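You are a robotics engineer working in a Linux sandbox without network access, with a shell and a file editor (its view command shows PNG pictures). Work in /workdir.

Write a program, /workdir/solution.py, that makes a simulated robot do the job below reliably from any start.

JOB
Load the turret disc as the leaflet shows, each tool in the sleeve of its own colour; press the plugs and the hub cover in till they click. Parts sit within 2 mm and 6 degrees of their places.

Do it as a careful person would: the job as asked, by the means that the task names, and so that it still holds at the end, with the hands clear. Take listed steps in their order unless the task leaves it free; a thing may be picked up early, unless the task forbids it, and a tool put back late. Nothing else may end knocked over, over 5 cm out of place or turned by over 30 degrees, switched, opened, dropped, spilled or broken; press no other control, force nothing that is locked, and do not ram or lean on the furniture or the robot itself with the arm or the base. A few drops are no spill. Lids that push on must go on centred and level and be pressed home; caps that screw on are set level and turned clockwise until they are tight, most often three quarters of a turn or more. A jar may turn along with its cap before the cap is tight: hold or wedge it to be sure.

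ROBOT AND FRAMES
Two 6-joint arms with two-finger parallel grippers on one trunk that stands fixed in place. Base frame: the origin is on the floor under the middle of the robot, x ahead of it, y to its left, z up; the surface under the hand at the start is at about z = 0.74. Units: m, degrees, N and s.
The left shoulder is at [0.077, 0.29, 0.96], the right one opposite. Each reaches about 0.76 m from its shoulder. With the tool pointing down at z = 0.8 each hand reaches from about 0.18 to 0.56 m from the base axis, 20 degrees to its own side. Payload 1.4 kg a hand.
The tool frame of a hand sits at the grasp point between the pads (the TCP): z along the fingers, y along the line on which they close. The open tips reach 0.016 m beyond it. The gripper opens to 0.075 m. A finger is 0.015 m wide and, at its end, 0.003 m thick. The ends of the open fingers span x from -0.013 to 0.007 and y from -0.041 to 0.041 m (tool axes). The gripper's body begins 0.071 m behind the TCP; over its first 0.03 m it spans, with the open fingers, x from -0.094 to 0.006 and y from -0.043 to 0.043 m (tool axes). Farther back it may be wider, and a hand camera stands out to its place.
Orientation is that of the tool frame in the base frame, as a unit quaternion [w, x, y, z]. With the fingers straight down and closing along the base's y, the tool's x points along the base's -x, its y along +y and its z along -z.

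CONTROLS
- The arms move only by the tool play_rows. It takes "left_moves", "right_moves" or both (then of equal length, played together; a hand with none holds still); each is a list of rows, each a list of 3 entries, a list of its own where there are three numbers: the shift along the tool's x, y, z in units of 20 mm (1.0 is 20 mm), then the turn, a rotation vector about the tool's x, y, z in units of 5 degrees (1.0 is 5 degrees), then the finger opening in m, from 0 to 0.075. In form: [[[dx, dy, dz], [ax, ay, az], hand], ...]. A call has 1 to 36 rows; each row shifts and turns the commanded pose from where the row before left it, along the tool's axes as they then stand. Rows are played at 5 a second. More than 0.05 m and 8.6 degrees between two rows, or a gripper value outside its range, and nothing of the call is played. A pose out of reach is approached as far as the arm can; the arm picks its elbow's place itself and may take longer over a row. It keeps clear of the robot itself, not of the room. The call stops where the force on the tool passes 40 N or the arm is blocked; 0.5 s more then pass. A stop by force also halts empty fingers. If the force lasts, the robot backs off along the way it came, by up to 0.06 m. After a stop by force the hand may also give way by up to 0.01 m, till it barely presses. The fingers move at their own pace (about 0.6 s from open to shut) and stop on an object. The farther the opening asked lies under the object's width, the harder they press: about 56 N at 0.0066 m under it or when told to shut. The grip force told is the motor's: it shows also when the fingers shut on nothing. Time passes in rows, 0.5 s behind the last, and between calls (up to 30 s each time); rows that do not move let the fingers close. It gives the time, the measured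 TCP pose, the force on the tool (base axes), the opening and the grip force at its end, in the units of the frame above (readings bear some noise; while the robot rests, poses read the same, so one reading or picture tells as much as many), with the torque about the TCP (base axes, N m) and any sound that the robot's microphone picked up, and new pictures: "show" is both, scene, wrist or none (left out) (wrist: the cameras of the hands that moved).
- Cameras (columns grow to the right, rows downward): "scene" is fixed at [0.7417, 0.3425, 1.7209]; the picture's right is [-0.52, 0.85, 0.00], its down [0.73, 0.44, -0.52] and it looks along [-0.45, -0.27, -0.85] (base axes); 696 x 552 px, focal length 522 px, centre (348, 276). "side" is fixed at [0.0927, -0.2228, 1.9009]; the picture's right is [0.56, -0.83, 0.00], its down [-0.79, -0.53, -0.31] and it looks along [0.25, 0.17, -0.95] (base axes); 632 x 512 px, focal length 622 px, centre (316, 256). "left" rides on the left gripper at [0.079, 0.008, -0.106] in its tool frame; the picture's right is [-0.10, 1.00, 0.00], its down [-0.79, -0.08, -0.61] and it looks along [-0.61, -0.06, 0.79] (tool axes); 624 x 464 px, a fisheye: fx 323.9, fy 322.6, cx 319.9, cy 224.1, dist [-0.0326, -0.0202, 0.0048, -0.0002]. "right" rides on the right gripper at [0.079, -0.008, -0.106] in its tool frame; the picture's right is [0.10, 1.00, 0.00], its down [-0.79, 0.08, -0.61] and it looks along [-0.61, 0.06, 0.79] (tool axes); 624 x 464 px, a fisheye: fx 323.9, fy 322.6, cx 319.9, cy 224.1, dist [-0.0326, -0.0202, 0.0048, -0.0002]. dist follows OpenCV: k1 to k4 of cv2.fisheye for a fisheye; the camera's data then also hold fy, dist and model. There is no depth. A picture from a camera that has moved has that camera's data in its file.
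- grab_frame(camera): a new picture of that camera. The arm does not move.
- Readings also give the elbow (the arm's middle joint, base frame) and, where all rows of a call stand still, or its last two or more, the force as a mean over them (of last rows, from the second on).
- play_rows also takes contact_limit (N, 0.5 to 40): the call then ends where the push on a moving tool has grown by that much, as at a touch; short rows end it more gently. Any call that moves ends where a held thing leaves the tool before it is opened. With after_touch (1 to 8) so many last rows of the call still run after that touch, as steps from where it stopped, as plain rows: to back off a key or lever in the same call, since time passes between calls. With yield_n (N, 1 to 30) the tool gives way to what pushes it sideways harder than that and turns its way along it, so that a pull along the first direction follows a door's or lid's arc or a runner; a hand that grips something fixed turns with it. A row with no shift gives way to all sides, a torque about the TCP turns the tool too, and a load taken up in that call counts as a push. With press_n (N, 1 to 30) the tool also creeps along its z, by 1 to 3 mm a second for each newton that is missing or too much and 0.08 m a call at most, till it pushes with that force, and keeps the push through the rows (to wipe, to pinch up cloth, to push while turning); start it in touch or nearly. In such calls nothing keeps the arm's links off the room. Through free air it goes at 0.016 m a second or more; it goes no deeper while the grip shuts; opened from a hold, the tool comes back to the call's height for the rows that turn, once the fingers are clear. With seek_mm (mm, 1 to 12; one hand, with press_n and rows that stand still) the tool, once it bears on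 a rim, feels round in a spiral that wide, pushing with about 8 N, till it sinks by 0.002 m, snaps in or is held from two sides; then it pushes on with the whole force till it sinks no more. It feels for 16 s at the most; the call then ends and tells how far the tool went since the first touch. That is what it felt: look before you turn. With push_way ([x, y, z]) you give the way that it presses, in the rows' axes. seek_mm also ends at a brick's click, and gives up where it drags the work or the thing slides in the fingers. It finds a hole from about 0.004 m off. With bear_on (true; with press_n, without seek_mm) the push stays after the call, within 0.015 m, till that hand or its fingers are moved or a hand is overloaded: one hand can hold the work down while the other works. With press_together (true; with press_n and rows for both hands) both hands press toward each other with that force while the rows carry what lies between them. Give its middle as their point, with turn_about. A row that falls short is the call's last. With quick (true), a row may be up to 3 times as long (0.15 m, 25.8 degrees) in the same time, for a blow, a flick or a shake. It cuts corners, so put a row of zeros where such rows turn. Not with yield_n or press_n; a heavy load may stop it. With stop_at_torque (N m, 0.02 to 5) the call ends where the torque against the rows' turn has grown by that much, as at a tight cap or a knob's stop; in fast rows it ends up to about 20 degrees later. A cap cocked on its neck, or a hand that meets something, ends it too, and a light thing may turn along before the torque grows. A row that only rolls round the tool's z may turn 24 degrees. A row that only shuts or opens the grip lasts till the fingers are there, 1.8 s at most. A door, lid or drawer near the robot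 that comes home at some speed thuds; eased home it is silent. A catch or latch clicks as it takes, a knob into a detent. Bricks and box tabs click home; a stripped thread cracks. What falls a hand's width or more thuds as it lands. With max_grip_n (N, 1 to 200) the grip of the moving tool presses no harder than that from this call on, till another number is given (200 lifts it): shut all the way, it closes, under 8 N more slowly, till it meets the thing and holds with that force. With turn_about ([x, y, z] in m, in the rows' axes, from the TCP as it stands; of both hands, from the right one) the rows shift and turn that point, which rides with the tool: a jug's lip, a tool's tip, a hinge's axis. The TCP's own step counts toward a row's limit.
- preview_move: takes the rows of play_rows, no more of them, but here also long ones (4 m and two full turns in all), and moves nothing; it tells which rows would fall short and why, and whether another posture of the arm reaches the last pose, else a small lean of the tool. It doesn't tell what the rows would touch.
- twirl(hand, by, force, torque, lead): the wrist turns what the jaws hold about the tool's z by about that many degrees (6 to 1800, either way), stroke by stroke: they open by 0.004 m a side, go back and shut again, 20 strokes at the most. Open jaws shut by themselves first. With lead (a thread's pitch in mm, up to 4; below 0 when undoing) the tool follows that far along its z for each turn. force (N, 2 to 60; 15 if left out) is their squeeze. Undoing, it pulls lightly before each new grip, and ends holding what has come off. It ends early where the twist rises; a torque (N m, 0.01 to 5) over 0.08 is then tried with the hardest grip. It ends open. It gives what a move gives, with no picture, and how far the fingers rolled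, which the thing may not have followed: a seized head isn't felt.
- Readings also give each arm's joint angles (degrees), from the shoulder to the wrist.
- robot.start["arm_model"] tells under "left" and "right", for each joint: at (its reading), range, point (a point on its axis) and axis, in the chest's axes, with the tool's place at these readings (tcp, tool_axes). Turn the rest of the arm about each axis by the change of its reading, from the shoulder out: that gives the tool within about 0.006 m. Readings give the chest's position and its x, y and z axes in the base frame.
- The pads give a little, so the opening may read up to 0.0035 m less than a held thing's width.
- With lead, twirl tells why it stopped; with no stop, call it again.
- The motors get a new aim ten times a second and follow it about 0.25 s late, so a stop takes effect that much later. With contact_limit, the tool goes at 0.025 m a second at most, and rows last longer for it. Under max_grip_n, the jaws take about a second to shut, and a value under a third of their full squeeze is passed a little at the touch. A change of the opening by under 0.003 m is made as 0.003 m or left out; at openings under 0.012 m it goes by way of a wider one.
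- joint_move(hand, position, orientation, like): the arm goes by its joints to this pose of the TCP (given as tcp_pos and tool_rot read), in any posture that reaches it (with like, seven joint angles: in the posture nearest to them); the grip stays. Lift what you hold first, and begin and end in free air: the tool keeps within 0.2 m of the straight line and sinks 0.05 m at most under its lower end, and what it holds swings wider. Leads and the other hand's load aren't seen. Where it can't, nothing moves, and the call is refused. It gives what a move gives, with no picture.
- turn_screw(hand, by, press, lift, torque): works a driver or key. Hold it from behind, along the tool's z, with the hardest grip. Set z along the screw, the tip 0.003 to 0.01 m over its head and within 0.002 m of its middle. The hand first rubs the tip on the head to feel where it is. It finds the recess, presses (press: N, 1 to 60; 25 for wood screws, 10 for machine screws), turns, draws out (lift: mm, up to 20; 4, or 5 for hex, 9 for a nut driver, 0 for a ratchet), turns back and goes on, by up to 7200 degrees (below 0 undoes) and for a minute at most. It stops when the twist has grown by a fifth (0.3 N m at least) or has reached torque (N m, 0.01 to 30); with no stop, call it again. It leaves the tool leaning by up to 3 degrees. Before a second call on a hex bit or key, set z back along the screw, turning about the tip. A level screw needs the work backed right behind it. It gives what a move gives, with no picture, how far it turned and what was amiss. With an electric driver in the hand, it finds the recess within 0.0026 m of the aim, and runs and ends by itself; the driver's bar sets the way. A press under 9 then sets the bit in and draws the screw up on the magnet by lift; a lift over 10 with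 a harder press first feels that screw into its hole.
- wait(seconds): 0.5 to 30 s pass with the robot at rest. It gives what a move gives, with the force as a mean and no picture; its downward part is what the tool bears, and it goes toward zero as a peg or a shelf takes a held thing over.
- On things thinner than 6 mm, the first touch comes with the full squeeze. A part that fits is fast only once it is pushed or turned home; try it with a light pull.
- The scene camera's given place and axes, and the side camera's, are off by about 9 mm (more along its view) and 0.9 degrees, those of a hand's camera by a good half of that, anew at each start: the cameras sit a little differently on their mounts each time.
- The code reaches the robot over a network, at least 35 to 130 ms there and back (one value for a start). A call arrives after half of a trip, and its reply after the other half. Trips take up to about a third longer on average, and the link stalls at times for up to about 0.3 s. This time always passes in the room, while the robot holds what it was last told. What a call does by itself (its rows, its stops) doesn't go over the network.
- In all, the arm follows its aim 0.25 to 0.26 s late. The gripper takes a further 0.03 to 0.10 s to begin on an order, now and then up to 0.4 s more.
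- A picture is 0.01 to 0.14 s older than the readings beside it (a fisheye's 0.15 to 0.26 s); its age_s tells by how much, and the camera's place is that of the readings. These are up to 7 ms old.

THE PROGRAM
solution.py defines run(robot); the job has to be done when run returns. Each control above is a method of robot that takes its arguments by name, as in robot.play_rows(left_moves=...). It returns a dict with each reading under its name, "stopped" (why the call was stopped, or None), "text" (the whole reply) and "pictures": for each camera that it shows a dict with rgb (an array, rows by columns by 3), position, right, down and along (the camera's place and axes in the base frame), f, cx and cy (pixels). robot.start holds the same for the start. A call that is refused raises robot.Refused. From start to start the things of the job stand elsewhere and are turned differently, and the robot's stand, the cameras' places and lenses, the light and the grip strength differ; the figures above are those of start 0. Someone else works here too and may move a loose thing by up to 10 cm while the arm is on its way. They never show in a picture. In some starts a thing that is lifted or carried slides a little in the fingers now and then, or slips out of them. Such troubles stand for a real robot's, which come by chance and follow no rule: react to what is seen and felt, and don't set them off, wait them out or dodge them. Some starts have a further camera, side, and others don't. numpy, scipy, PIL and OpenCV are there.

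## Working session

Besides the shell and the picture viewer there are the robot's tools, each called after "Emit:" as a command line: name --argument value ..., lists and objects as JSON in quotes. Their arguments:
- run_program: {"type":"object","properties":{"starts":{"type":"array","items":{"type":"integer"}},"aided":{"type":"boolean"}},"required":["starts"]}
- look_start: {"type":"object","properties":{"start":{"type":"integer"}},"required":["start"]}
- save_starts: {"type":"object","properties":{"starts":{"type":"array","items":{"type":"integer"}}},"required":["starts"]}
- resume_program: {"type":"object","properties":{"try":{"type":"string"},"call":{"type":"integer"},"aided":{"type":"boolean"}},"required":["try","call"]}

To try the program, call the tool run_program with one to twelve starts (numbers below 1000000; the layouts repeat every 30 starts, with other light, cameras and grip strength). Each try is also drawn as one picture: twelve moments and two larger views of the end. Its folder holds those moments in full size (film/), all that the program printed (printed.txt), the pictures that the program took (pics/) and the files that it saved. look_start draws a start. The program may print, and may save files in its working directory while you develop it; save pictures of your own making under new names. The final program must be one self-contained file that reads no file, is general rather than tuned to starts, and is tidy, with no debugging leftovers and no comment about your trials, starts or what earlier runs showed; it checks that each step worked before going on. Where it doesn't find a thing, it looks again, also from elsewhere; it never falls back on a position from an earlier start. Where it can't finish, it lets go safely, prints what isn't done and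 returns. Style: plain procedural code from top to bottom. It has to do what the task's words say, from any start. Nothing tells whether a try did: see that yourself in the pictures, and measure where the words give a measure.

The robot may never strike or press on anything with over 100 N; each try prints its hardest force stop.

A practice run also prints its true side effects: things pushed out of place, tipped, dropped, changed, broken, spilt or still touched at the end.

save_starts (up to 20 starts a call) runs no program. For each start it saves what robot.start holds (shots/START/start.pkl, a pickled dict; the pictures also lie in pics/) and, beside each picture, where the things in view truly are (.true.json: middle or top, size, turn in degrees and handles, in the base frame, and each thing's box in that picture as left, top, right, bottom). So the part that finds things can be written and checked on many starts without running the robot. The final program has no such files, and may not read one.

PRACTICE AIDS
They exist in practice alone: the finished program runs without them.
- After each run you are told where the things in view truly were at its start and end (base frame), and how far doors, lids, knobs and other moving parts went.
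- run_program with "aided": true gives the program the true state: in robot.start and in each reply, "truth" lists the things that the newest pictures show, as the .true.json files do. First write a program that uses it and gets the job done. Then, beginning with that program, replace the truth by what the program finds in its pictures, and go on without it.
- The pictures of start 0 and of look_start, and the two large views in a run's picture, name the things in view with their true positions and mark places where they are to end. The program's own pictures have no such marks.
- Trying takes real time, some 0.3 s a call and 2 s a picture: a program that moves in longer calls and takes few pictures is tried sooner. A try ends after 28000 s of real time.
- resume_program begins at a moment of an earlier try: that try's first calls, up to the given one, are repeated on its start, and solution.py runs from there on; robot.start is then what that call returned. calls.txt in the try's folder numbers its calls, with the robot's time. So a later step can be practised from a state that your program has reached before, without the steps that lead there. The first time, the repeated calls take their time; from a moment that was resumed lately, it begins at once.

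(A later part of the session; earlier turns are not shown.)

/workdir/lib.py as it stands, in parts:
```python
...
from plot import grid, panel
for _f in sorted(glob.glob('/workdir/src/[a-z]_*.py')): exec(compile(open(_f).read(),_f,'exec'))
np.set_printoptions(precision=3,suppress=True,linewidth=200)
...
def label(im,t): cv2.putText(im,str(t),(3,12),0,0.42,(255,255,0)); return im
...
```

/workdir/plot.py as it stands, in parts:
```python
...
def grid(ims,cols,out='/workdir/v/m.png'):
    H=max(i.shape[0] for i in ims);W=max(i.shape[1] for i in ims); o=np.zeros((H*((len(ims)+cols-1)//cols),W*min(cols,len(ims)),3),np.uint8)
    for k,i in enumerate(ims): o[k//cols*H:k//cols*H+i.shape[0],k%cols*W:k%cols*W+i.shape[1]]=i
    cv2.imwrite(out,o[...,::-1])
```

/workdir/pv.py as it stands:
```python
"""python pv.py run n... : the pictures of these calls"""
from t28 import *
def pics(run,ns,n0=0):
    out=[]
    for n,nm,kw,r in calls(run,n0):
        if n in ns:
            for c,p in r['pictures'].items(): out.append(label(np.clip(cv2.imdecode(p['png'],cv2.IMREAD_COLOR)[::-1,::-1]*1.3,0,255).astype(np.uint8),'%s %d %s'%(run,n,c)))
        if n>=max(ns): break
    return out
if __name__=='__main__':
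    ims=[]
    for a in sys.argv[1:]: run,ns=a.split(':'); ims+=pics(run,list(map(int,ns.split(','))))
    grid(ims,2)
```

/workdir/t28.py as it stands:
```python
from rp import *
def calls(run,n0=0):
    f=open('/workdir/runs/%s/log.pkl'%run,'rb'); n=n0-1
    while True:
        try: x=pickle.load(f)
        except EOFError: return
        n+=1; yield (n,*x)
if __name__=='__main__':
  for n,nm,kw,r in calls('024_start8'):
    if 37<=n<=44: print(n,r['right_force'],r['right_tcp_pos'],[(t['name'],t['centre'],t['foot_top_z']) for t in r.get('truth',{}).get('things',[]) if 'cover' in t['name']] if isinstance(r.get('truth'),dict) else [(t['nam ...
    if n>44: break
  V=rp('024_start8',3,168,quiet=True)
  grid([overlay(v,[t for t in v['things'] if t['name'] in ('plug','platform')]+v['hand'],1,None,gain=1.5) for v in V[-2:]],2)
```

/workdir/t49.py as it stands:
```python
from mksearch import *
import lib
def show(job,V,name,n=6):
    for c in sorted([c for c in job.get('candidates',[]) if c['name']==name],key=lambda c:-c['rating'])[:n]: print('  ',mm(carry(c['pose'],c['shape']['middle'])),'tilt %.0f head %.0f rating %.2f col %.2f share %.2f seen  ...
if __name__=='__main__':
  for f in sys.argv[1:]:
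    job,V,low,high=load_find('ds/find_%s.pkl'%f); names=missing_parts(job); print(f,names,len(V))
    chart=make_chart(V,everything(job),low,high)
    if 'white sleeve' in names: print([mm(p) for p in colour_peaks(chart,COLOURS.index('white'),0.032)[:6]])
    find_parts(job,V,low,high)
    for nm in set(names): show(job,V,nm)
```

Emit:
run_program --starts '[58,41,43,45,46,31,33,35]' --aided true

```text
start 58: the program ran to its end; ended at 12285 s after 7412 calls; force stops 2, the hardest at 43 N; side effects: td sleeve2 on the floor; picture: runs/031_start58/film.png
truly, at the start (base frame, m): tool holder middle [0.254, 0.34, 0.775], turned 148.0 degrees; red reducing sleeve middle [0.521, -0.136, 0.758], turned -44.0 degrees; spotting drill middle [0.433, -0.386, 0.786], turned -93.0 degrees; tool holder middle [0.567, 0.065, 0.775], turned -44.0 degrees; blue reducing sleeve middle [0.238, -0.233, 0.758], turned 173.0 degrees; twist drill middle [0.442, -0.224, 0.798], turned -93.0 degrees; tool holder middle [0.663, 0.295, 0.775], turned -34.0 degrees; green reducing sleeve middle [0.541, -0.463, 0.758], turned -48.0 degrees; reamer middle [0.436, -0.332, 0.794], turned -93.0 degrees; tool holder middle [0.344, 0.402, 0.775], turned 65.0 degrees; white reducing sleeve middle [0.544, -0.212, 0.758], turned 111.0 degrees; countersink middle [0.235, 0.045, 0.782], turned 51.0 degrees; tool holder middle [0.448, 0.464, 0.775], turned 158.0 degrees; orange reducing sleeve middle [0.572, -0.303, 0.758], turned 60.0 degrees; bar stop middle [0.296, -0.126, 0.778], turned 77.0 degrees; blanking plug middle [0.255, 0.248, 0.753], turned 69.0 degrees
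truly, at the end (base frame, m):

start 41: the program ran to its end; ended at 4044 s after 1542 calls; force stops 0; side effects: td tool7 on the floor; td plug3 on the floor; picture: runs/031_start41/film.png
truly, at the start (base frame, m): tool holder middle [0.395, 0.237, 0.775], turned -99.0 degrees; red reducing sleeve middle [0.331, -0.335, 0.758], turned -53.0 degrees; spotting drill middle [0.54, -0.458, 0.786], turned -90.0 degrees; tool holder middle [0.34, 0.369, 0.775], turned 52.0 degrees; blue reducing sleeve middle [0.594, -0.4, 0.758], turned -150.0 degrees; twist drill middle [0.54, -0.296, 0.798], turned -90.0 degrees; tool holder middle [0.375, 0.158, 0.775], turned -10.0 degrees; green reducing sleeve middle [0.297, -0.057, 0.758], turned 43.0 degrees; reamer middle [0.54, -0.404, 0.794], turned -90.0 degrees; tool holder middle [0.431, 0.398, 0.775], turned -116.0 degrees; white reducing sleeve middle [0.405, -0.267, 0.758], turned 2.0 degrees; countersink middle [0.487, -0.183, 0.782], turned -37.0 degrees; tool holder middle [0.624, 0.141, 0.775], turned 78.0 degrees; orange reducing sleeve middle [0.602, -0.512, 0.758], turned -73.0 degrees; bar stop middle [0.346, -0.266, 0.778], turned -176.0 degrees; blanking plug middle [0.347, 0.053, 0.753], turned -105.0 degrees
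truly, at the end (base frame, m): tool holder middle [0.42, -0.11, 0.799], turned -136.0 degrees; red reducing sleeve middle [0.395, -0.05, 0.826], turned -80.0 degrees; spotting drill middle [0.395, -0.05, 0.849], turned -31.0 degrees; tool holder middle [0.565, -0.05, 0.799], turned -1.0 degrees; blue reducing sleeve middle [0.42, -0.11, 0.826], turned -104.0 degrees; twist drill middle [0.42, -0.11, 0.86], turned -165.0 degrees; tool holder middle [0.48, 0.035, 0.799], turned 90.0 degrees; green reducing sleeve middle [0.54, -0.11, 0.826], turned 28.0 degrees; reamer middle [0.54, -0.11, 0.856], turned -47.0 degrees; tool holder middle [0.54, -0.11, 0.799], turned -46.0 degrees; white reducing sleeve middle [0.565, -0.05, 0.826], turned -57.0 degrees; countersink middle [0.565, -0.05, 0.848], turned -104.0 degrees; tool holder middle [0.395, -0.05, 0.799], turned -180.0 degrees; orange reducing sleeve middle [0.48, 0.035, 0.826], turned -14.0 degrees; bar stop middle [-0.015, -0.289, 0.012], turned -87.0 degrees; blanking plug middle [0.115, 1.013, 0.016], turned -34.0 degrees

start 43: the program ran to its end; ended at 8020 s after 4712 calls; force stops 6, the hardest at 44 N; side effects: none; picture: runs/031_start43/film.png
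truly, at the start (base frame, m): tool holder middle [0.523, 0.124, 0.775], turned 173.0 degrees; red reducing sleeve middle [0.307, -0.347, 0.758], turned -164.0 degrees; spotting drill middle [0.44, -0.458, 0.786], turned -90.0 degrees; tool holder middle [0.54, 0.337, 0.775], turned 134.0 degrees; blue reducing sleeve middle [0.266, -0.236, 0.758], turned 164.0 degrees; twist drill middle [0.44, -0.296, 0.798], turned -90.0 degrees; tool holder middle [0.619, 0.234, 0.775], turned 166.0 degrees; green reducing sleeve middle [0.21, -0.089, 0.758], turned -29.0 degrees; reamer middle [0.44, -0.404, 0.794], turned -90.0 degrees; tool holder middle [0.247, 0.322, 0.775], turned -138.0 degrees; white reducing sleeve middle [0.542, -0.355, 0.758], turned 32.0 degrees; countersink middle [0.543, -0.245, 0.782], turned -92.0 degrees; tool holder middle [0.374, 0.24, 0.781], turned 180.0 degrees; orange reducing sleeve middle [0.323, -0.285, 0.758], turned -98.0 degrees; bar stop middle [0.538, -0.157, 0.778], turned -158.0 degrees; blanking plug middle [0.211, 0.174, 0.753], turned -5.0 degrees
truly, at the end (base frame, m): tool holder middle [0.32, -0.11, 0.799], turned -134.0 degrees; red reducing sleeve middle [0.307, -0.347, 0.758], turned -164.0 degrees; spotting drill middle [0.44, -0.458, 0.786], turned -90.0 degrees; tool holder middle [0.465, -0.05, 0.799], turned 1.0 degrees; blue reducing sleeve middle [0.32, -0.11, 0.826], turned -179.0 degrees; twist drill middle [0.32, -0.11, 0.86], turned 15.0 degrees; tool holder middle [0.38, 0.035, 0.799], turned 90.0 degrees; green reducing sleeve middle [0.44, -0.11, 0.826], turned -43.0 degrees; reamer middle [0.478, -0.048, 0.747], turned 174.0 degrees; tool holder middle [0.174, 0.282, 0.762], turned -145.0 degrees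; white reducing sleeve middle [0.465, -0.05, 0.826], turned -55.0 degrees; countersink middle [0.465, -0.05, 0.848], turned -154.0 degrees; tool holder middle [0.44, -0.11, 0.799], turned -45.0 degrees; orange reducing sleeve middle [0.38, 0.035, 0.826], turned -3.0 degrees; bar stop middle [0.38, 0.035, 0.844], turned 37.0 degrees; blanking plug middle [0.38, -0.135, 0.802], turned -77.0 degrees

start 45: the program ran to its end; ended at 5635 s after 2182 calls; force stops 0; side effects: td tool7 was dropped, not set down; td sleeve4 was dropped, not set down; td tool4 was dropped, not set down; td holder1 was dropped, not set down; picture: runs/031_start45/film.png
truly, at the start (base frame, m): tool holder middle [0.262, 0.352, 0.775], turned 94.0 degrees; red reducing sleeve middle [0.544, -0.076, 0.758], turned -89.0 degrees; spotting drill middle [0.472, -0.344, 0.786], turned -85.0 degrees; tool holder middle [0.524, 0.294, 0.775], turned -113.0 degrees; blue reducing sleeve middle [0.299, -0.107, 0.758], turned -85.0 degrees; twist drill middle [0.459, -0.183, 0.798], turned -85.0 degrees; tool holder middle [0.518, 0.221, 0.775], turned 77.0 degrees; green reducing sleeve middle [0.523, 0.094, 0.758], turned 44.0 degrees; reamer middle [0.468, -0.29, 0.794], turned -85.0 degrees; tool holder middle [0.253, 0.462, 0.775], turned -41.0 degrees; white reducing sleeve middle [0.299, -0.367, 0.758], turned -10.0 degrees; countersink middle [0.575, -0.42, 0.782], turned -80.0 degrees; tool holder middle [0.349, 0.302, 0.781], turned 176.0 degrees; orange reducing sleeve middle [0.495, -0.13, 0.758], turned -96.0 degrees; bar stop middle [0.513, 0.037, 0.778], turned -21.0 degrees; blanking plug middle [0.214, 0.271, 0.753], turned -167.0 degrees
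truly, at the end (base frame, m): tool holder middle [0.171, 0.302, 0.775], turned -22.0 degrees; red reducing sleeve middle [0.546, -0.073, 0.758], turned -85.0 degrees; spotting drill middle [0.472, -0.344, 0.786], turned -85.0 degrees; tool holder middle [0.38, 0.135, 0.799], turned 90.0 degrees; blue reducing sleeve middle [0.32, -0.01, 0.826], turned -62.0 degrees; twist drill middle [0.32, -0.01, 0.86], turned 139.0 degrees; tool holder middle [0.465, 0.05, 0.799], turned 1.0 degrees; green reducing sleeve middle [0.44, -0.01, 0.826], turned -51.0 degrees; reamer middle [0.44, -0.01, 0.856], turned 24.0 degrees; tool holder middle [0.44, -0.01, 0.799], turned -44.0 degrees; white reducing sleeve middle [0.465, 0.05, 0.826], turned 80.0 degrees; countersink middle [0.465, 0.05, 0.848], turned -16.0 degrees; tool holder middle [0.32, -0.01, 0.799], turned -135.0 degrees; orange reducing sleeve middle [0.38, 0.134, 0.826], turned -78.0 degrees; bar stop middle [0.457, 0.206, 0.752], turned 170.0 degrees; blanking plug middle [0.44, 0.11, 0.802], turned -106.0 degrees

start 46: the program ran to its end; ended at 2668 s after 1249 calls; force stops 0; side effects: td plug6 on the floor; picture: runs/031_start46/film.png
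truly, at the start (base frame, m): tool holder middle [0.258, 0.499, 0.775], turned -153.0 degrees; red reducing sleeve middle [0.461, -0.281, 0.758], turned 64.0 degrees; spotting drill middle [0.41, -0.281, 0.786], turned -92.0 degrees; tool holder middle [0.196, 0.249, 0.775], turned 147.0 degrees; blue reducing sleeve middle [0.304, -0.269, 0.758], turned 108.0 degrees; twist drill middle [0.416, -0.119, 0.798], turned -92.0 degrees; tool holder middle [0.212, 0.428, 0.775], turned -4.0 degrees; green reducing sleeve middle [0.387, -0.403, 0.758], turned -10.0 degrees; reamer middle [0.412, -0.227, 0.794], turned -92.0 degrees; tool holder middle [0.393, 0.563, 0.775], turned 44.0 degrees; white reducing sleeve middle [0.31, -0.17, 0.758], turned 145.0 degrees; countersink middle [0.197, 0.051, 0.782], turned 32.0 degrees; tool holder middle [0.546, 0.355, 0.775], turned 72.0 degrees; orange reducing sleeve middle [0.497, -0.06, 0.758], turned -13.0 degrees; bar stop middle [0.546, -0.116, 0.778], turned -88.0 degrees; blanking plug middle [0.282, 0.281, 0.753], turned -3.0 degrees
truly, at the end (base frame, m): tool holder middle [0.44, 0.04, 0.799], turned -45.0 degrees; red reducing sleeve middle [0.295, 0.1, 0.826], turned -140.0 degrees; spotting drill middle [0.295, 0.1, 0.849], turned 85.0 degrees; tool holder middle [0.295, 0.1, 0.799], turned -180.0 degrees; blue reducing sleeve middle [0.32, 0.04, 0.826], turned 145.0 degrees; twist drill middle [0.32, 0.04, 0.86], turned -110.0 degrees; tool holder middle [0.32, 0.04, 0.799], turned -135.0 degrees; green reducing sleeve middle [0.44, 0.04, 0.826], turned -67.0 degrees; reamer middle [0.44, 0.04, 0.856], turned -60.0 degrees; tool holder middle [0.465, 0.1, 0.799], turned 0.0 degrees; white reducing sleeve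 middle [0.465, 0.099, 0.826], turned 147.0 degrees; countersink middle [0.465, 0.099, 0.848], turned 119.0 degrees; tool holder middle [0.38, 0.185, 0.799], turned 90.0 degrees; orange reducing sleeve middle [0.38, 0.185, 0.826], turned -86.0 degrees; bar stop middle [0.38, 0.185, 0.844], turned -17.0 degrees; blanking plug middle [0.44, 0.16, 0.802], turned -21.0 degrees

start 31: the program ran to its end; ended at 2837 s after 1100 calls; force stops 0; side effects: td plug8 on the floor; td holder2 is still touched; picture: runs/031_start31/film.png
truly, at the start (base frame, m): tool holder middle [0.261, 0.221, 0.775], turned 17.0 degrees; red reducing sleeve middle [0.359, -0.254, 0.758], turned 81.0 degrees; spotting drill middle [0.49, -0.358, 0.786], turned -90.0 degrees; tool holder middle [0.248, 0.14, 0.775], turned 77.0 degrees; blue reducing sleeve middle [0.559, -0.352, 0.758], turned 109.0 degrees; twist drill middle [0.49, -0.196, 0.798], turned -90.0 degrees; tool holder middle [0.431, 0.51, 0.775], turned -86.0 degrees; green reducing sleeve middle [0.325, 0.165, 0.758], turned -165.0 degrees; reamer middle [0.49, -0.304, 0.794], turned -90.0 degrees; tool holder middle [0.66, 0.362, 0.775], turned -8.0 degrees; white reducing sleeve middle [0.585, 0.002, 0.758], turned 133.0 degrees; countersink middle [0.521, 0.153, 0.782], turned 103.0 degrees; tool holder middle [0.576, 0.242, 0.775], turned 24.0 degrees; orange reducing sleeve middle [0.381, -0.314, 0.758], turned 94.0 degrees; bar stop middle [0.385, -0.483, 0.778], turned 77.0 degrees; blanking plug middle [0.345, 0.466, 0.753], turned -125.0 degrees
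truly, at the end (base frame, m): tool holder middle [0.43, 0.135, 0.799], turned 90.0 degrees; red reducing sleeve middle [0.359, -0.254, 0.758], turned 81.0 degrees; spotting drill middle [0.49, -0.358, 0.786], turned -90.0 degrees; tool holder middle [0.179, -0.005, 0.77], turned -117.0 degrees; blue reducing sleeve middle [0.37, -0.011, 0.826], turned 169.0 degrees; twist drill middle [0.369, -0.011, 0.86], turned -60.0 degrees; tool holder middle [0.49, -0.01, 0.799], turned -45.0 degrees; green reducing sleeve middle [0.49, -0.01, 0.826], turned -144.0 degrees; reamer middle [0.49, -0.01, 0.856], turned -62.0 degrees; tool holder middle [0.37, -0.01, 0.799], turned -135.0 degrees; white reducing sleeve middle [0.643, 0.027, 0.755], turned 6.0 degrees; countersink middle [0.521, 0.153, 0.782], turned 103.0 degrees; tool holder middle [0.515, 0.05, 0.799], turned 0.0 degrees; orange reducing sleeve middle [0.43, 0.135, 0.826], turned 169.0 degrees; bar stop middle [0.43, 0.135, 0.844], turned 152.0 degrees; blanking plug middle [0.43, -0.035, 0.802], turned 175.0 degrees

start 33: the program ran to its end; ended at 3500 s after 1383 calls; force stops 0; side effects: td sleeve5 on the floor; td plug3 on the floor; picture: runs/031_start33/film.png
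truly, at the start (base frame, m): tool holder middle [0.55, 0.428, 0.775], turned -134.0 degrees; red reducing sleeve middle [0.48, -0.404, 0.77], turned 168.0 degrees; spotting drill middle [0.54, -0.458, 0.786], turned -90.0 degrees; tool holder middle [0.394, 0.135, 0.775], turned -57.0 degrees; blue reducing sleeve middle [0.318, -0.178, 0.758], turned 26.0 degrees; twist drill middle [0.54, -0.296, 0.798], turned -90.0 degrees; tool holder middle [0.684, 0.208, 0.775], turned -60.0 degrees; green reducing sleeve middle [0.601, -0.298, 0.758], turned -32.0 degrees; reamer middle [0.54, -0.404, 0.794], turned -90.0 degrees; tool holder middle [0.461, 0.408, 0.775], turned 51.0 degrees; white reducing sleeve middle [0.301, -0.337, 0.758], turned -165.0 degrees; countersink middle [0.645, -0.016, 0.782], turned 66.0 degrees; tool holder middle [0.386, 0.394, 0.775], turned 110.0 degrees; orange reducing sleeve middle [0.607, -0.138, 0.758], turned 49.0 degrees; bar stop middle [0.379, -0.373, 0.778], turned 11.0 degrees; blanking plug middle [0.313, 0.332, 0.753], turned 9.0 degrees
truly, at the end (base frame, m): tool holder middle [0.42, -0.11, 0.799], turned -135.0 degrees; red reducing sleeve middle [0.395, -0.05, 0.826], turned -130.0 degrees; spotting drill middle [0.395, -0.05, 0.849], turned -44.0 degrees; tool holder middle [0.395, -0.05, 0.799], turned 179.0 degrees; blue reducing sleeve middle [0.42, -0.11, 0.826], turned 22.0 degrees; twist drill middle [0.42, -0.11, 0.86], turned 14.0 degrees; tool holder middle [0.48, 0.035, 0.799], turned 90.0 degrees; green reducing sleeve middle [0.54, -0.11, 0.826], turned -28.0 degrees; reamer middle [0.314, -0.166, 0.79], turned -61.0 degrees; tool holder middle [0.54, -0.11, 0.799], turned -45.0 degrees; white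 reducing sleeve middle [0.838, -0.253, 0.015], turned -134.0 degrees; countersink middle [0.645, -0.016, 0.782], turned 66.0 degrees; tool holder middle [0.565, -0.05, 0.799], turned 0.0 degrees; orange reducing sleeve middle [0.48, 0.035, 0.826], turned 71.0 degrees; bar stop middle [0.48, 0.035, 0.844], turned 72.0 degrees; blanking plug middle [0.164, 0.269, 0.013], turned -141.0 degrees

start 35: the program ran to its end; ended at 7623 s after 4748 calls; force stops 0; side effects: none; picture: runs/031_start35/film.png
truly, at the start (base frame, m): tool holder middle [0.319, 0.076, 0.775], turned -175.0 degrees; red reducing sleeve middle [0.57, -0.5, 0.758], turned 39.0 degrees; spotting drill middle [0.487, -0.486, 0.786], turned -90.0 degrees; tool holder middle [0.651, 0.155, 0.775], turned -113.0 degrees; blue reducing sleeve middle [0.278, -0.246, 0.758], turned 119.0 degrees; twist drill middle [0.486, -0.324, 0.798], turned -90.0 degrees; tool holder middle [0.363, 0.377, 0.775], turned 32.0 degrees; green reducing sleeve middle [0.554, -0.281, 0.758], turned -178.0 degrees; reamer middle [0.487, -0.432, 0.794], turned -90.0 degrees; tool holder middle [0.549, 0.037, 0.775], turned 138.0 degrees; white reducing sleeve middle [0.248, -0.323, 0.758], turned -168.0 degrees; countersink middle [0.57, -0.576, 0.782], turned -27.0 degrees; tool holder middle [0.572, 0.341, 0.775], turned -83.0 degrees; orange reducing sleeve middle [0.582, -0.186, 0.758], turned 28.0 degrees; bar stop middle [0.244, -0.076, 0.778], turned 133.0 degrees; blanking plug middle [0.303, -0.002, 0.753], turned -178.0 degrees
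truly, at the end (base frame, m): tool holder middle [0.515, -0.1, 0.799], turned 0.0 degrees; red reducing sleeve middle [0.345, -0.1, 0.826], turned 80.0 degrees; spotting drill middle [0.345, -0.1, 0.849], turned -26.0 degrees; tool holder middle [0.345, -0.1, 0.799], turned -179.0 degrees; blue reducing sleeve middle [0.37, -0.16, 0.826], turned -27.0 degrees; twist drill middle [0.37, -0.16, 0.86], turned -71.0 degrees; tool holder middle [0.49, -0.16, 0.799], turned -46.0 degrees; green reducing sleeve middle [0.49, -0.16, 0.826], turned -154.0 degrees; reamer middle [0.275, -0.217, 0.79], turned -9.0 degrees; tool holder middle [0.43, -0.015, 0.799], turned 90.0 degrees; white reducing sleeve middle [0.515, -0.1, 0.826], turned 101.0 degrees; countersink middle [0.515, -0.1, 0.848], turned 23.0 degrees; tool holder middle [0.37, -0.16, 0.799], turned -135.0 degrees; orange reducing sleeve middle [0.43, -0.015, 0.826], turned 59.0 degrees; bar stop middle [0.06, -0.201, 0.058], turned -41.0 degrees; blanking plug middle [0.43, -0.185, 0.802], turned 107.0 degrees
```

```bash
cd /workdir && cat > ov.sh <<'E'
#!/bin/bash
# one line per step of a run
awk '/STEP/{if(s)print s" calls "$1-n0; s=$3" "$4" "$5" @"$1":"; n0=$1} /DRILL/{s=s" D"} /left the tool/{s=s" slip"} / found /{match($0,/tilt [0-9]+/); s=s" f"substr($0,RSTART+5,RLENGTH-5)} /PLAN/{if($0~/NONE/)s=s" none"; else if($0~/STAGED/)s=s" S"; else s=s" P"} /SHOVE/{if($0!~/NONE/)s=s" shove"} /EARLY/{s=s" early"} /missing \[.+\]/{s=s" ?"} /FAILED/{s=s" FAILED"} /REFUSED/{s=s" REF"} /Traceback/{s=s" CRASH"} /Stopped/{s=s" STOPPED"} /END/{print s" calls "$1-n0; print}' runs/$1/out.txt | cut -c1-${2:-190} | grep -v ': P calls' | grep -v ': S P calls'
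E
chmod +x ov.sh; for s in 58 41 43 45 46 31 33 35; do echo "== $s"; ./ov.sh 031_start$s; done; du -sh runs/031*
```

```text
== 58
0 cover None @22: early P calls 47
1 plug 5 @69: P D f0 f0 P f0 P P f0 P calls 82
2 plug 2 @151: P D f0 P P P P f0 P ? f0 f0 P P P P P P P P P P P P P P FAILED calls 2662
3 plug 7 @2813: P P P P P P P P P P P P P P P P P P P f133 S FAILED calls 3572
5 holder 3 @6408: P D f85 P calls 51
6 holder 1 @6459: P D f90 P calls 44
7 holder 6 @6503: S D f90 S f90 S P calls 93
8 holder 0 @6596: none shove f78 none shove f81 none shove f73 none shove f80 none shove f77 none shove f98 none shove f87 none shove f86 none shove f89 none shove f87 none shove ? f87 none 
9 white sleeve @6909: P D f82 f89 S P calls 70
10 green sleeve @6979: P D f82 P calls 63
11 blue sleeve @7042: P D f0 P slip ? ? none ? ? none ? ? none FAILED calls 117
13 red sleeve @7182: calls 0
14 white tool @7182: P D f85 ? ? S P calls 87
16 green tool @7302: P D f90 ? ? S S P calls 106
17 red tool @7408: calls 0
18 blue tool @7408: calls 2
7410 END sim 12285 real 11659 cpu 835
== 41
0 cover None @22: P D f0 P calls 44
1 plug 5 @66: P D f0 P calls 47
2 plug 2 @113: P D ? ? P calls 66
3 plug 7 @179: none ? ? none ? ? none FAILED calls 55
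4 holder 4 @234: P D f90 f90 ? ? S P calls 88
5 holder 3 @322: S D f0 ? ? S P calls 84
6 holder 1 @406: S D f90 ? ? S P calls 87
8 holder 0 @531: S f90 ? ? S f90 ? ? S f90 ? ? S f90 ? ? S f90 ? ? S f90 ? ? S f90 ? ? S f90 ? ? S S f90 ? ? S D f90 ? ? S S P calls 416
9 white sleeve @947: P D f82 ? ? P calls 64
11 blue sleeve @1032: P f0 ? ? P calls 58
13 red sleeve @1112: P D f82 ? ? S P calls 79
15 orange tool @1227: P D ? ? none ? ? none ? ? none FAILED calls 95
16 green tool @1322: P D f0 ? ? P calls 62
18 blue tool @1410: P D f88 ? ? S P P calls 132
1542 END sim 4044 real 3520 cpu 673
== 43
0 cover None @22: P D f0 P calls 41
1 plug 5 @63: P D f48 P calls 56
2 plug 2 @119: P D f0 P calls 46
3 plug 7 @165: P D f0 P P P P P P P P P P P P P P P P P P P FAILED calls 3585
4 holder 4 @3750: P D f0 P calls 42
5 holder 3 @3792: S D f90 S P calls 65
6 holder 1 @3857: P D f0 P calls 46
7 holder 6 @3903: P slip f90 none shove f90 none shove f90 S P calls 114
8 holder 0 @4017: none shove f90 none shove f90 none shove f90 none shove f90 none f90 none f90 none FAILED calls 112
9 white sleeve @4129: P D f82 S P calls 77
12 orange sleeve @4251: P D f0 P calls 42
13 red sleeve @4293: calls 0
14 white tool @4293: P D f60 P calls 48
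15 orange tool @4341: P D f87 none shove f87 none shove f86 none shove f86 none shove f87 P P calls 147
16 green tool @4488: P D f90 S f90 P P ? ? none ? ? none ? ? none FAILED calls 161
17 red tool @4649: calls 0
18 blue tool @4649: P D f0 ? ? P calls 61
4710 END sim 8020 real 7405 cpu 796
== 45
0 cover None @22: P D f0 P calls 44
1 plug 5 @66: P D f0 P P calls 54
2 plug 2 @120: P f0 P D ? ? P P P P P P P f0 ? ? P P P P f0 ? ? P f0 ? ? P f0 ? ? P f0 ? ? P f0 ? ? P f0 ? ? P f0 ? ? P f0 ? ? FAILED calls 432
3 plug 7 @552: P f0 ? ? P f0 ? ? P f0 ? ? P f0 ? ? P f0 ? ? P f0 ? ? P f0 ? ? P f0 ? ? P f0 ? ? P f0 ? ? P f0 ? ? P f0 ? ? P f0 ? ? P f0 ? ? P f0 ? ? P f0 ? ? P f0 ? ? P f0 ? ? P f0 ? ? P f0
4 holder 4 @1152: P D f0 ? ? P calls 71
5 holder 3 @1223: P slip f0 ? ? P calls 66
6 holder 1 @1289: P D f90 ? ? P calls 66
7 holder 6 @1355: S D f90 ? ? S P calls 90
8 holder 0 @1445: none f180 ? ? none f180 ? ? none FAILED calls 51
10 green sleeve @1520: P D ? f82 ? none shove f82 ? ? none shove f82 ? ? none shove f82 ? ? none shove f82 ? ? S P calls 260
12 orange sleeve @1805: S D f0 ? ? P calls 69
13 red sleeve @1874: calls 0
15 orange tool @1913: P D f87 ? ? none f87 ? ? none f86 ? ? none FAILED calls 97
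16 green tool @2010: P D f0 ? ? P calls 64
17 red tool @2074: calls 0
18 blue tool @2074: P D f90 ? ? S P P calls 108
2182 END sim 5635 real 5673 cpu 938
== 46
2 plug 2 @69: P D ? ? P calls 71
3 plug 7 @140: none ? ? none ? ? none FAILED calls 55
6 holder 1 @250: P D f0 ? ? P calls 64
8 holder 0 @337: P D f90 ? ? none shove f90 ? ? S S P calls 145
10 green sleeve @507: P D f82 ? ? P calls 69
11 blue sleeve @576: P D f0 ? ? P calls 62
12 orange sleeve @638: P D f82 ? ? S S P calls 114
13 red sleeve @752: P D f0 ? ? P calls 67
14 white tool @819: P P slip f0 ? ? P P P P calls 200
17 red tool @1068: P D f90 ? ? P calls 67
18 blue tool @1135: P D f90 ? ? S P P calls 114
1249 END sim 2668 real 2414 cpu 337
== 31
0 cover None @22: P f0 P D f0 P calls 63
1 plug 5 @85: P D f48 P calls 45
2 plug 2 @130: P D ? ? S P calls 101
3 plug 7 @231: none ? ? none ? ? none FAILED calls 55
4 holder 4 @286: P D f0 f90 ? ? P calls 61
5 holder 3 @347: P D f163 ? ? S P calls 88
6 holder 1 @435: P D f0 ? ? P calls 69
7 holder 6 @504: S D f90 ? ? S S P calls 113
8 holder 0 @617: none f163 ? ? none f163 ? ? none FAILED calls 55
9 white sleeve @672: P D f52 ? ? none f82 ? ? none shove ? ? none ? ? none FAILED calls 128
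12 orange sleeve @850: P slip f180 ? ? S f82 ? ? S P calls 141
13 red sleeve @991: calls 0
14 white tool @991: calls 0
16 green tool @1015: P D f0 ? f82 ? P calls 63
17 red tool @1078: calls 0
1100 END sim 2837 real 2936 cpu 530
== 33
3 plug 7 @106: P D ? ? none ? ? none ? ? none FAILED calls 96
4 holder 4 @202: P D f90 ? ? S P calls 88
5 holder 3 @290: S D f0 ? ? S P calls 90
8 holder 0 @451: none shove f90 ? ? S S P calls 110
9 white sleeve @561: P D ? ? none ? ? none ? ? none FAILED calls 99
10 green sleeve @660: P D f0 ? ? P calls 69
11 blue sleeve @729: P D f0 ? ? P calls 68
12 orange sleeve @797: P D f82 ? ? none shove f82 ? ? none shove f82 ? ? none shove f83 ? ? S P calls 207
13 red sleeve @1004: P D f64 ? ? S S P calls 115
14 white tool @1119: calls 0
16 green tool @1148: P D ? f0 ? none ? f0 ? none ? f0 ? none FAILED calls 110
18 blue tool @1281: P D f63 f97 ? ? S P calls 102
1383 END sim 3500 real 3219 cpu 733
== 35
0 cover None @22: P D f0 P calls 44
3 plug 7 @121: P D f48 P P P P P P P P P P P P P P P P P f0 P f0 P FAILED calls 3626
6 holder 1 @3819: P D f0 P calls 44
9 white sleeve @3919: P D f180 S slip f180 S slip f82 P calls 89
10 green sleeve @4008: P D f0 P slip f0 P calls 62
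11 blue sleeve @4070: P D f82 S P calls 65
13 red sleeve @4154: P D f82 S P P P P P P P P calls 164
15 orange tool @4356: P D ? ? none ? ? none ? ? none FAILED calls 96
16 green tool @4452: P D f90 ? ? P ? ? none ? ? none ? ? none FAILED calls 174
18 blue tool @4653: P D f108 ? ? S P calls 95
4748 END sim 7623 real 7222 cpu 428
443M	runs/031_start31
613M	runs/031_start33
943M	runs/031_start35
692M	runs/031_start41
819M	runs/031_start43
1.1G	runs/031_start45
400M	runs/031_start46
1.4G	runs/031_start58
```

```bash
cd /workdir; cat > lg.sh <<'E'
#!/bin/bash
awk -v a=$2 -v b=$3 '$1+0>=a&&$1+0<=b' /workdir/runs/$1/out.txt | grep -vE "${4:-travel|observe}" | tr -s ' ' | cut -c1-${5:-130}
E
chmod +x lg.sh; ./lg.sh 031_start43 178 222 'travel|observe|grip|seen|push'; echo; ./lg.sh 031_start41 531 610 'travel|observe|missing'
```

```text
 179 shut (0.6 0.8 0.8) width 20.3
 181 DRILL plug (552.4 4.9 771.9)
 183 LOST plug
 191 found plug (529.4 50.4 740.0) tilt 0 rating 1.66 share 0.82 TRUE off (-149.4 -185.4 48.5) tilt 0
 191 missing []
 193 PLAN plug 7 left c2.4 lean14 j456 -32,-8,-30>-54,0,3 gap8 at (529.4 50.4 740.0)
 196 down (0.1 -0.6 1.3)
 198 shut (1.3 -0.1 -0.2) width 18.5
 207 dip (-0.2 -0.5 2.5) (1.3 -1.2 -2.9)
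 214 dip (0.3 -0.8 6.1) (1.3 -1.6 -1.3)
 221 dip (0.4 -0.1 5.3) (2.0 -0.9 -1.9)

 531 seated? (-0.4 0.2 -0.8) [0.3 -0.9 0.1] 0.76 0.81
 531 STEP 8 holder 0 sim 1308 real 1269 cpu 195
 533 in the way [] left c47.1 lean134 j456 -60,29,32>-56,-42,-92 gap8 at (617.3 105.8 762.1) STAGED (347.5 100.3)
 533 PLAN holder 0 left c47.1 lean134 j456 -60,29,32>-56,-42,-92 gap8 at (617.3 105.8 762.1) STAGED (347.5 100.3)
 535 confirm holder (-0.5 -0.8 0.0) 0.83 0.50 seen 0.38
 537 confirm holder (4.2 3.8 0.1) 0.71 0.42 seen 0.79
 537 LOST holder
 544 found holder (618.0 106.1 761.9) tilt 90 rating 1.30 share 0.66 TRUE off (-6.0 11.2 2.0) tilt 90
 567 in the way [] left c46.9 lean134 j456 -61,29,32>-56,-42,-92 gap8 at (617.5 105.7 761.9) STAGED (347.5 100.3)
 567 PLAN holder 0 left c46.9 lean134 j456 -61,29,32>-56,-42,-92 gap8 at (617.5 105.7 761.9) STAGED (347.5 100.3)
 568 confirm holder (0.8 0.2 -0.0) 0.84 0.51 seen 0.40
 570 confirm holder (3.3 4.4 -0.0) 0.70 0.41 seen 0.79
 570 LOST holder
 577 found holder (618.1 105.9 761.9) tilt 90 rating 1.31 share 0.66 TRUE off (-6.1 11.3 2.1) tilt 90
 600 in the way [] left c47.0 lean134 j456 -61,30,32>-56,-42,-92 gap8 at (617.6 105.4 761.9) STAGED (347.5 100.3)
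 600 PLAN holder 0 left c47.0 lean134 j456 -61,30,32>-56,-42,-92 gap8 at (617.6 105.4 761.9) STAGED (347.5 100.3)
 601 confirm holder (0.0 0.5 -0.0) 0.84 0.54 seen 0.36
 603 confirm holder (3.9 3.0 0.1) 0.70 0.40 seen 0.78
 603 LOST holder
 610 found holder (618.1 106.5 762.0) tilt 90 rating 1.31 share 0.67 TRUE off (-6.2 11.2 2.1) tilt 90
```

```bash
cd /workdir && export OMP_NUM_THREADS=1 OPENBLAS_NUM_THREADS=1 && for f in runs/02[578]_*/out.txt runs/03*/out.txt; do awk '/PLAN|EARLY/{n=$3} /shut/{if(n=="plug")printf "%s ", $NF}' $f | cut -c1-42; echo -n "| "; done | tr -d '\n'; echo; cat mksearch.py t52.py | cut -c1-220
```

```text
20.4 20.3 20.6 20.6 | 20.4 20.4 20.8 | 20.6 20.6 20.4 | 20.7 20.7 20.7 | 20.4 20.4 20.7 | 21.0 21.0 21.0 | 20.5 20.5 20.5 | 20.5 20.9 20.5 | 20.8 20.6 20.7 | 20.5 | 20.4 20.4 20.4 | 20.6 20.6 20.6 20.4 | 20.4 20.6 20.6 20.8 | 20.5 20.5 20.5 | 20.7 20.7 20.3 32.0 32.4 20.7 | 20.5 20.8 20.5 | 20.6 20.8 | 20.6 20.4 20.6 | 20.5 20.5 20.5 | 20.9 20.6 | 20.4 20.7 20.7 | 20.6 20.6 20.4 | 20.5 20.5 20.5 | 20.5 32.5 20.5 20.5 | 20.7 21.1 21.1 | 20.6 20.4 20.6 | 20.6 20.6 20.7 | 20.7 20.5 20.7 | 20.7 20.4 32.2 20.4 20.4 | 21.1 20.8 21.1 | 20.7 20.4 20.7 20.4 | 20.8 21.1 20.8 | 20.6 20.6 20.6 18.3 18.6 18.6 18.6 18.6 18| 20.4 20.4 18.5 20.4 | 20.5 20.5 20.5 20.5 20.3 18.5 18.5 18.5 18| 21.0 33.0 21.0 21.0 33.3 33.0 33.3 33.3 33| 20.6 20.6 20.6 | 20.6 0.0 20.6 20.3 31.9 32.5 0.0 22.2 18.4| 
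"""python mksearch.py RUN... : replays runs and saves each find_parts call (job, views, bounds) to ds/find_RUN_N.pkl"""
from dev import *
import lib, io, contextlib, copy
def strip(t): return {k:v for k,v in t.items() if k!='shape'}
def dump(run):
    fp=lib.find_parts
    def find_parts(job,views,low,high):
        n=job['robot'].n; before=[strip(p) for p in job['parts']]
        fp(job,views,low,high)
        if n>30:
            d=dict(parts=before,after=[strip(p) for p in job['parts']],fixtures=[strip(p) for p in job['fixtures']],disc=strip(job['disc']),step=job['step'],low=low,high=high,
                   arms=[{k:v for k,v in a.items() if k not in('held','lens')} for a in job['arms']],gains=[a['lens']['gain'] for a in job['arms']],
                   views=[dict(hand=v['arm']['hand'],tool=v['tool'],width=v['width'],png=cv2.imencode('.png',v['rgb'])[1]) for v in views])
            pickle.dump(d,open('ds/find_%s_%d.pkl'%(run,n),'wb'))
    lib.find_parts=find_parts; step=lib.do_step
    out=io.StringIO()
    with contextlib.redirect_stdout(out): drive(Replay(run))
    lib.find_parts=fp; lib.do_step=step; print(run,out.getvalue().split('\n')[-3:])
LENS={}
def load_find(path):
    d=pickle.load(open(path,'rb')); run='_'.join(os.path.basename(path).split('_')[1:3])
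    if run not in LENS: st=Replay(run).start; LENS[run]=[make_lens(st['pictures'][h]) for h in HANDS]
    sh=lambda t: dict(t,shape=SHAPES[t['name']])
    job=dict(parts=[sh(p) for p in d['parts']],fixtures=[sh(p) for p in d['fixtures']],disc=sh(d['disc']),step=d['step'],arms=d['arms'],after=[sh(p) for p in d['after']])
    for a,l,g in zip(job['arms'],LENS[run],d['gains']): a['lens']=l; l['gain']=g; a['held']=None
    V=[]
    for v in d['views']:
        a=job['arms'][HANDS.index(v['hand'])]; V.append(place_view(dict(arm=a,lens=a['lens'],rgb=cv2.imdecode(v['png'],cv2.IMREAD_COLOR),width=v['width']),v['tool']))
    return job,V,d['low'],d['high']
if __name__=='__main__':
    for run in sys.argv[1:]: dump(run)
from t49 import *
for f in sys.argv[1:] or sorted(glob.glob('ds/find_*.pkl')):
    f=f if f.endswith('pkl') else 'ds/find_%s.pkl'%f
    job,V,low,high=load_find(f); names=missing_parts(job); t=time.time(); n=len(job['parts'])
    with contextlib.redirect_stdout(io.StringIO()): find_parts(job,V,low,high)
    D=lambda c:'%s %s t%.0f h%.0f r%.2f s%.2f'%(c['name'],mm(carry(c['pose'],c['shape']['middle'])),slant(c['pose'])/DEG,(np.arctan2(c['pose'][1,2],c['pose'][0,2]) if slant(c['pose'])>0.1 else heading(c['pose']))/DEG,c['
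    print(f[8:-4],len(V),'%.0fs'%(time.time()-t),[D(c) for c in job['parts'][n:]],'MISSING '+str(missing_parts(job)) if missing_parts(job) else '','| was',[D(c) for c in job['after'][n:]],flush=True)
```

```bash
cd /workdir && sed -i "s#glob.glob('/workdir/src/\[a-z\]_\*.py')#glob.glob('/workdir/'+__import__('os').environ.get('SRC','src')+'/[a-z]_*.py')#" lib.py && X='travel|observe|missing|grip|seen|push|in the way'; echo 45; ./lg.sh 031_start45 135 300 "$X" 105 | head -34; echo 33; ./lg.sh 031_start33 1155 1215 "$X" 125; echo 35; ./lg.sh 031_start35 4460 4590 'travel|observe|missing|seen|push|in the way' 125 | grep -v 'dip' | head -24
```

```text
45
 135 PLAN plug 2 left c1.9 lean2 j456 -69,0,77>-30,0,39 gap8 at (268.7 174.5 740.0)
 141 down (1.2 -1.1 1.2)
 145 shut (0.2 0.1 0.4) width 21.0
 147 DRILL plug (267.0 177.1 792.5)
 148 ! None heard: thud
 149 LOST plug
 179 PLAN plug 2 left c3.1 lean-10 j456 -46,-10,53>-34,-11,78 gap8 at (403.5 436.4 740.0)
 184 down (-0.2 0.2 4.0)
 186 shut (-0.2 0.2 -0.6) width 33.3
 189 PLAN plug 2 left c2.1 lean-4 j456 -48,-4,42>-30,-5,66 gap8 at (403.8 437.6 740.0)
 195 down (1.0 -0.3 2.6)
 197 shut (-0.0 -0.4 0.5) width 33.0
 200 PLAN plug 2 left c3.0 lean-10 j456 -42,-8,40>-34,-11,78 gap8 at (404.5 438.0 740.0)
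 207 down (0.6 0.1 3.7)
 209 shut (0.0 -0.8 -0.1) width 33.3
 212 PLAN plug 2 left c1.0 lean2 j456 -54,0,58>-29,0,39 gap8 at (407.3 440.5 740.0)
 219 down (1.2 0.5 2.6)
 221 shut (-0.4 -1.0 -1.1) width 33.3
 224 PLAN plug 2 left c1.7 lean2 j456 -53,0,44>-30,0,39 gap8 at (407.7 441.0 740.0)
 231 down (0.2 0.0 3.5)
 233 shut (-0.0 -0.6 -0.3) width 33.0
 236 PLAN plug 2 left c2.3 lean-4 j456 -54,-5,70>-30,-5,66 gap8 at (406.7 439.1 740.0)
 243 down (1.4 -0.6 3.3)
 246 shut (1.1 -0.3 -0.8) width 33.6
 249 PLAN plug 2 left c1.8 lean2 j456 -55,0,72>-30,0,39 gap8 at (407.0 441.7 740.0)
 252 LOST plug
 258 found plug (407.0 439.7 740.0) tilt 0 rating 1.45 share 0.69 TRUE off (33.0 -329.7 48.5) tilt 0
 282 PLAN plug 2 left c1.5 lean-4 j456 -51,-4,55>-30,-5,66 gap8 at (407.2 439.6 740.0)
 286 down (1.1 0.1 3.3)
 288 shut (0.4 -1.2 -1.0) width 32.8
 291 PLAN plug 2 left c1.0 lean2 j456 -54,0,58>-30,0,39 gap8 at (408.4 440.7 740.0)
 297 down (-0.0 -0.6 2.1)
 300 shut (-0.5 -0.4 -0.2) width 33.0
33
1156 down (1.6 -0.1 2.1)
1158 shut (0.7 -0.1 -1.2) width 13.9
1160 DRILL green tool (318.9 -153.6 781.4)
1162 LOST green tool
1195 LOST blue tool
1195 found blue tool (548.9 -228.1 744.2) tilt 0 rating 1.37 share 0.78 
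1195 PLAN green tool 3 NONE
1195 SHOVE NONE
1201 LOST red tool
35
4460 shut (-1.7 1.4 -1.0) width 13.9
4462 DRILL green tool (480.9 -428.1 820.6)
4464 LOST green tool
4469 found green tool (663.0 -399.1 747.1) tilt 90 rating 1.25 share 0.70 TRUE off (-1.4 0.7 -0.3) tilt 90
4493 PLAN green tool 3 right c14.1 lean-52 j456 -66,-26,-40>-37,52,-83 gap8 at (663.0 -399.2 747.1)
4498 down (0.7 1.0 1.4)
4502 shut (0.5 0.1 1.0) width 12.8
4502 way out (-3.5 3.5 2.0)
4506 grip (0.2 0.4 -2.2) [0.4 -0.5 0.5] 0.57 
4508 grip (-0.4 0.4 -1.7) [0.5 -1.5 0.7] 0.52 
4514 slide (-0.5 4.1 31.6)
4516 slide (-0.6 5.8 31.7)
4518 slide (-0.9 7.2 31.6)
4523 grip (-1.7 0.7 -0.4) [0.0 -6.0 0.1] 0.58 
4525 grip (-1.3 0.6 -0.8) [0.1 -6.1 0.1] 0.57 
4527 slide (-0.0 6.1 29.8)
4529 slide (0.2 6.8 29.9)
4531 slide (-0.0 7.7 29.7)
4536 grip (-1.4 0.6 -0.9) [0.2 -8.5 0.3] 0.60 
4538 grip (-2.5 0.5 0.6) [0.2 -8.2 0.3] 0.50 
4544 LOST green tool
4572 PLAN green tool 3 NONE
4572 SHOVE NONE
```

```bash
cd /workdir && export OMP_NUM_THREADS=1 OPENBLAS_NUM_THREADS=1 && cat > pc.py <<'E'
"""python pc.py run:n,n ... : centre crops of the pictures of these calls"""
from pv import *
ims=[]
for a in sys.argv[1:]:
    run,ns=a.split(':'); ns=list(map(int,ns.split(',')))
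    for n,im in zip(ns,pics(run,ns)): ims.append(label(im[90:350,130:490].copy(),'%s %d'%(run[-7:],n)))
grid(ims,3)
E
./lg.sh 031_start45 179 184 none; ./lg.sh 031_start35 4493 4508 'travel|down|shut|way|PLAN'; python pc.py 031_start45:182 031_start41:535,537 031_start35:4496,4506,4508,4543 031_start43:194,195
```

```text
 179 PLAN plug 2 left c3.1 lean-10 j456 -46,-10,53>-34,-11,78 gap8 at (403.5 436.4 740.0)
 179 travel left 1 0 1 6
 180 observe (-1.2 0.2 -0.4) [0.2 -0.1 -0.1] 0.73 338
 180 confirm plug (0.8 0.1 -0.0) 0.63 0.61 seen 0.74
 181 observe (0.1 -0.1 0.3) [0.1 -0.3 -0.1] 0.65 227
 181 confirm plug (-0.6 1.1 0.0) 0.62 0.51 seen 0.62
 184 down (-0.2 0.2 4.0)
4494 observe (-2.1 1.5 -1.4) [0.3 -0.5 0.5] 0.64 97
4494 confirm green tool (-0.5 -0.5 -0.0) 0.71 0.67 seen 3.50
4495 observe (-1.1 -0.7 3.3) [0.1 0.3 0.1] 0.61 94
4495 confirm green tool (-0.4 -0.1 0.0) 0.54 0.68 seen 3.57
4506 observe (-2.3 -1.7 -0.8) [0.5 -0.0 0.0] 0.75 903
4506 grip (0.2 0.4 -2.2) [0.4 -0.5 0.5] 0.57 
4508 observe (-0.3 0.0 -0.0) [0.1 -0.0 0.0] 0.75 969
4508 grip (-0.4 0.4 -1.7) [0.5 -1.5 0.7] 0.52 
```

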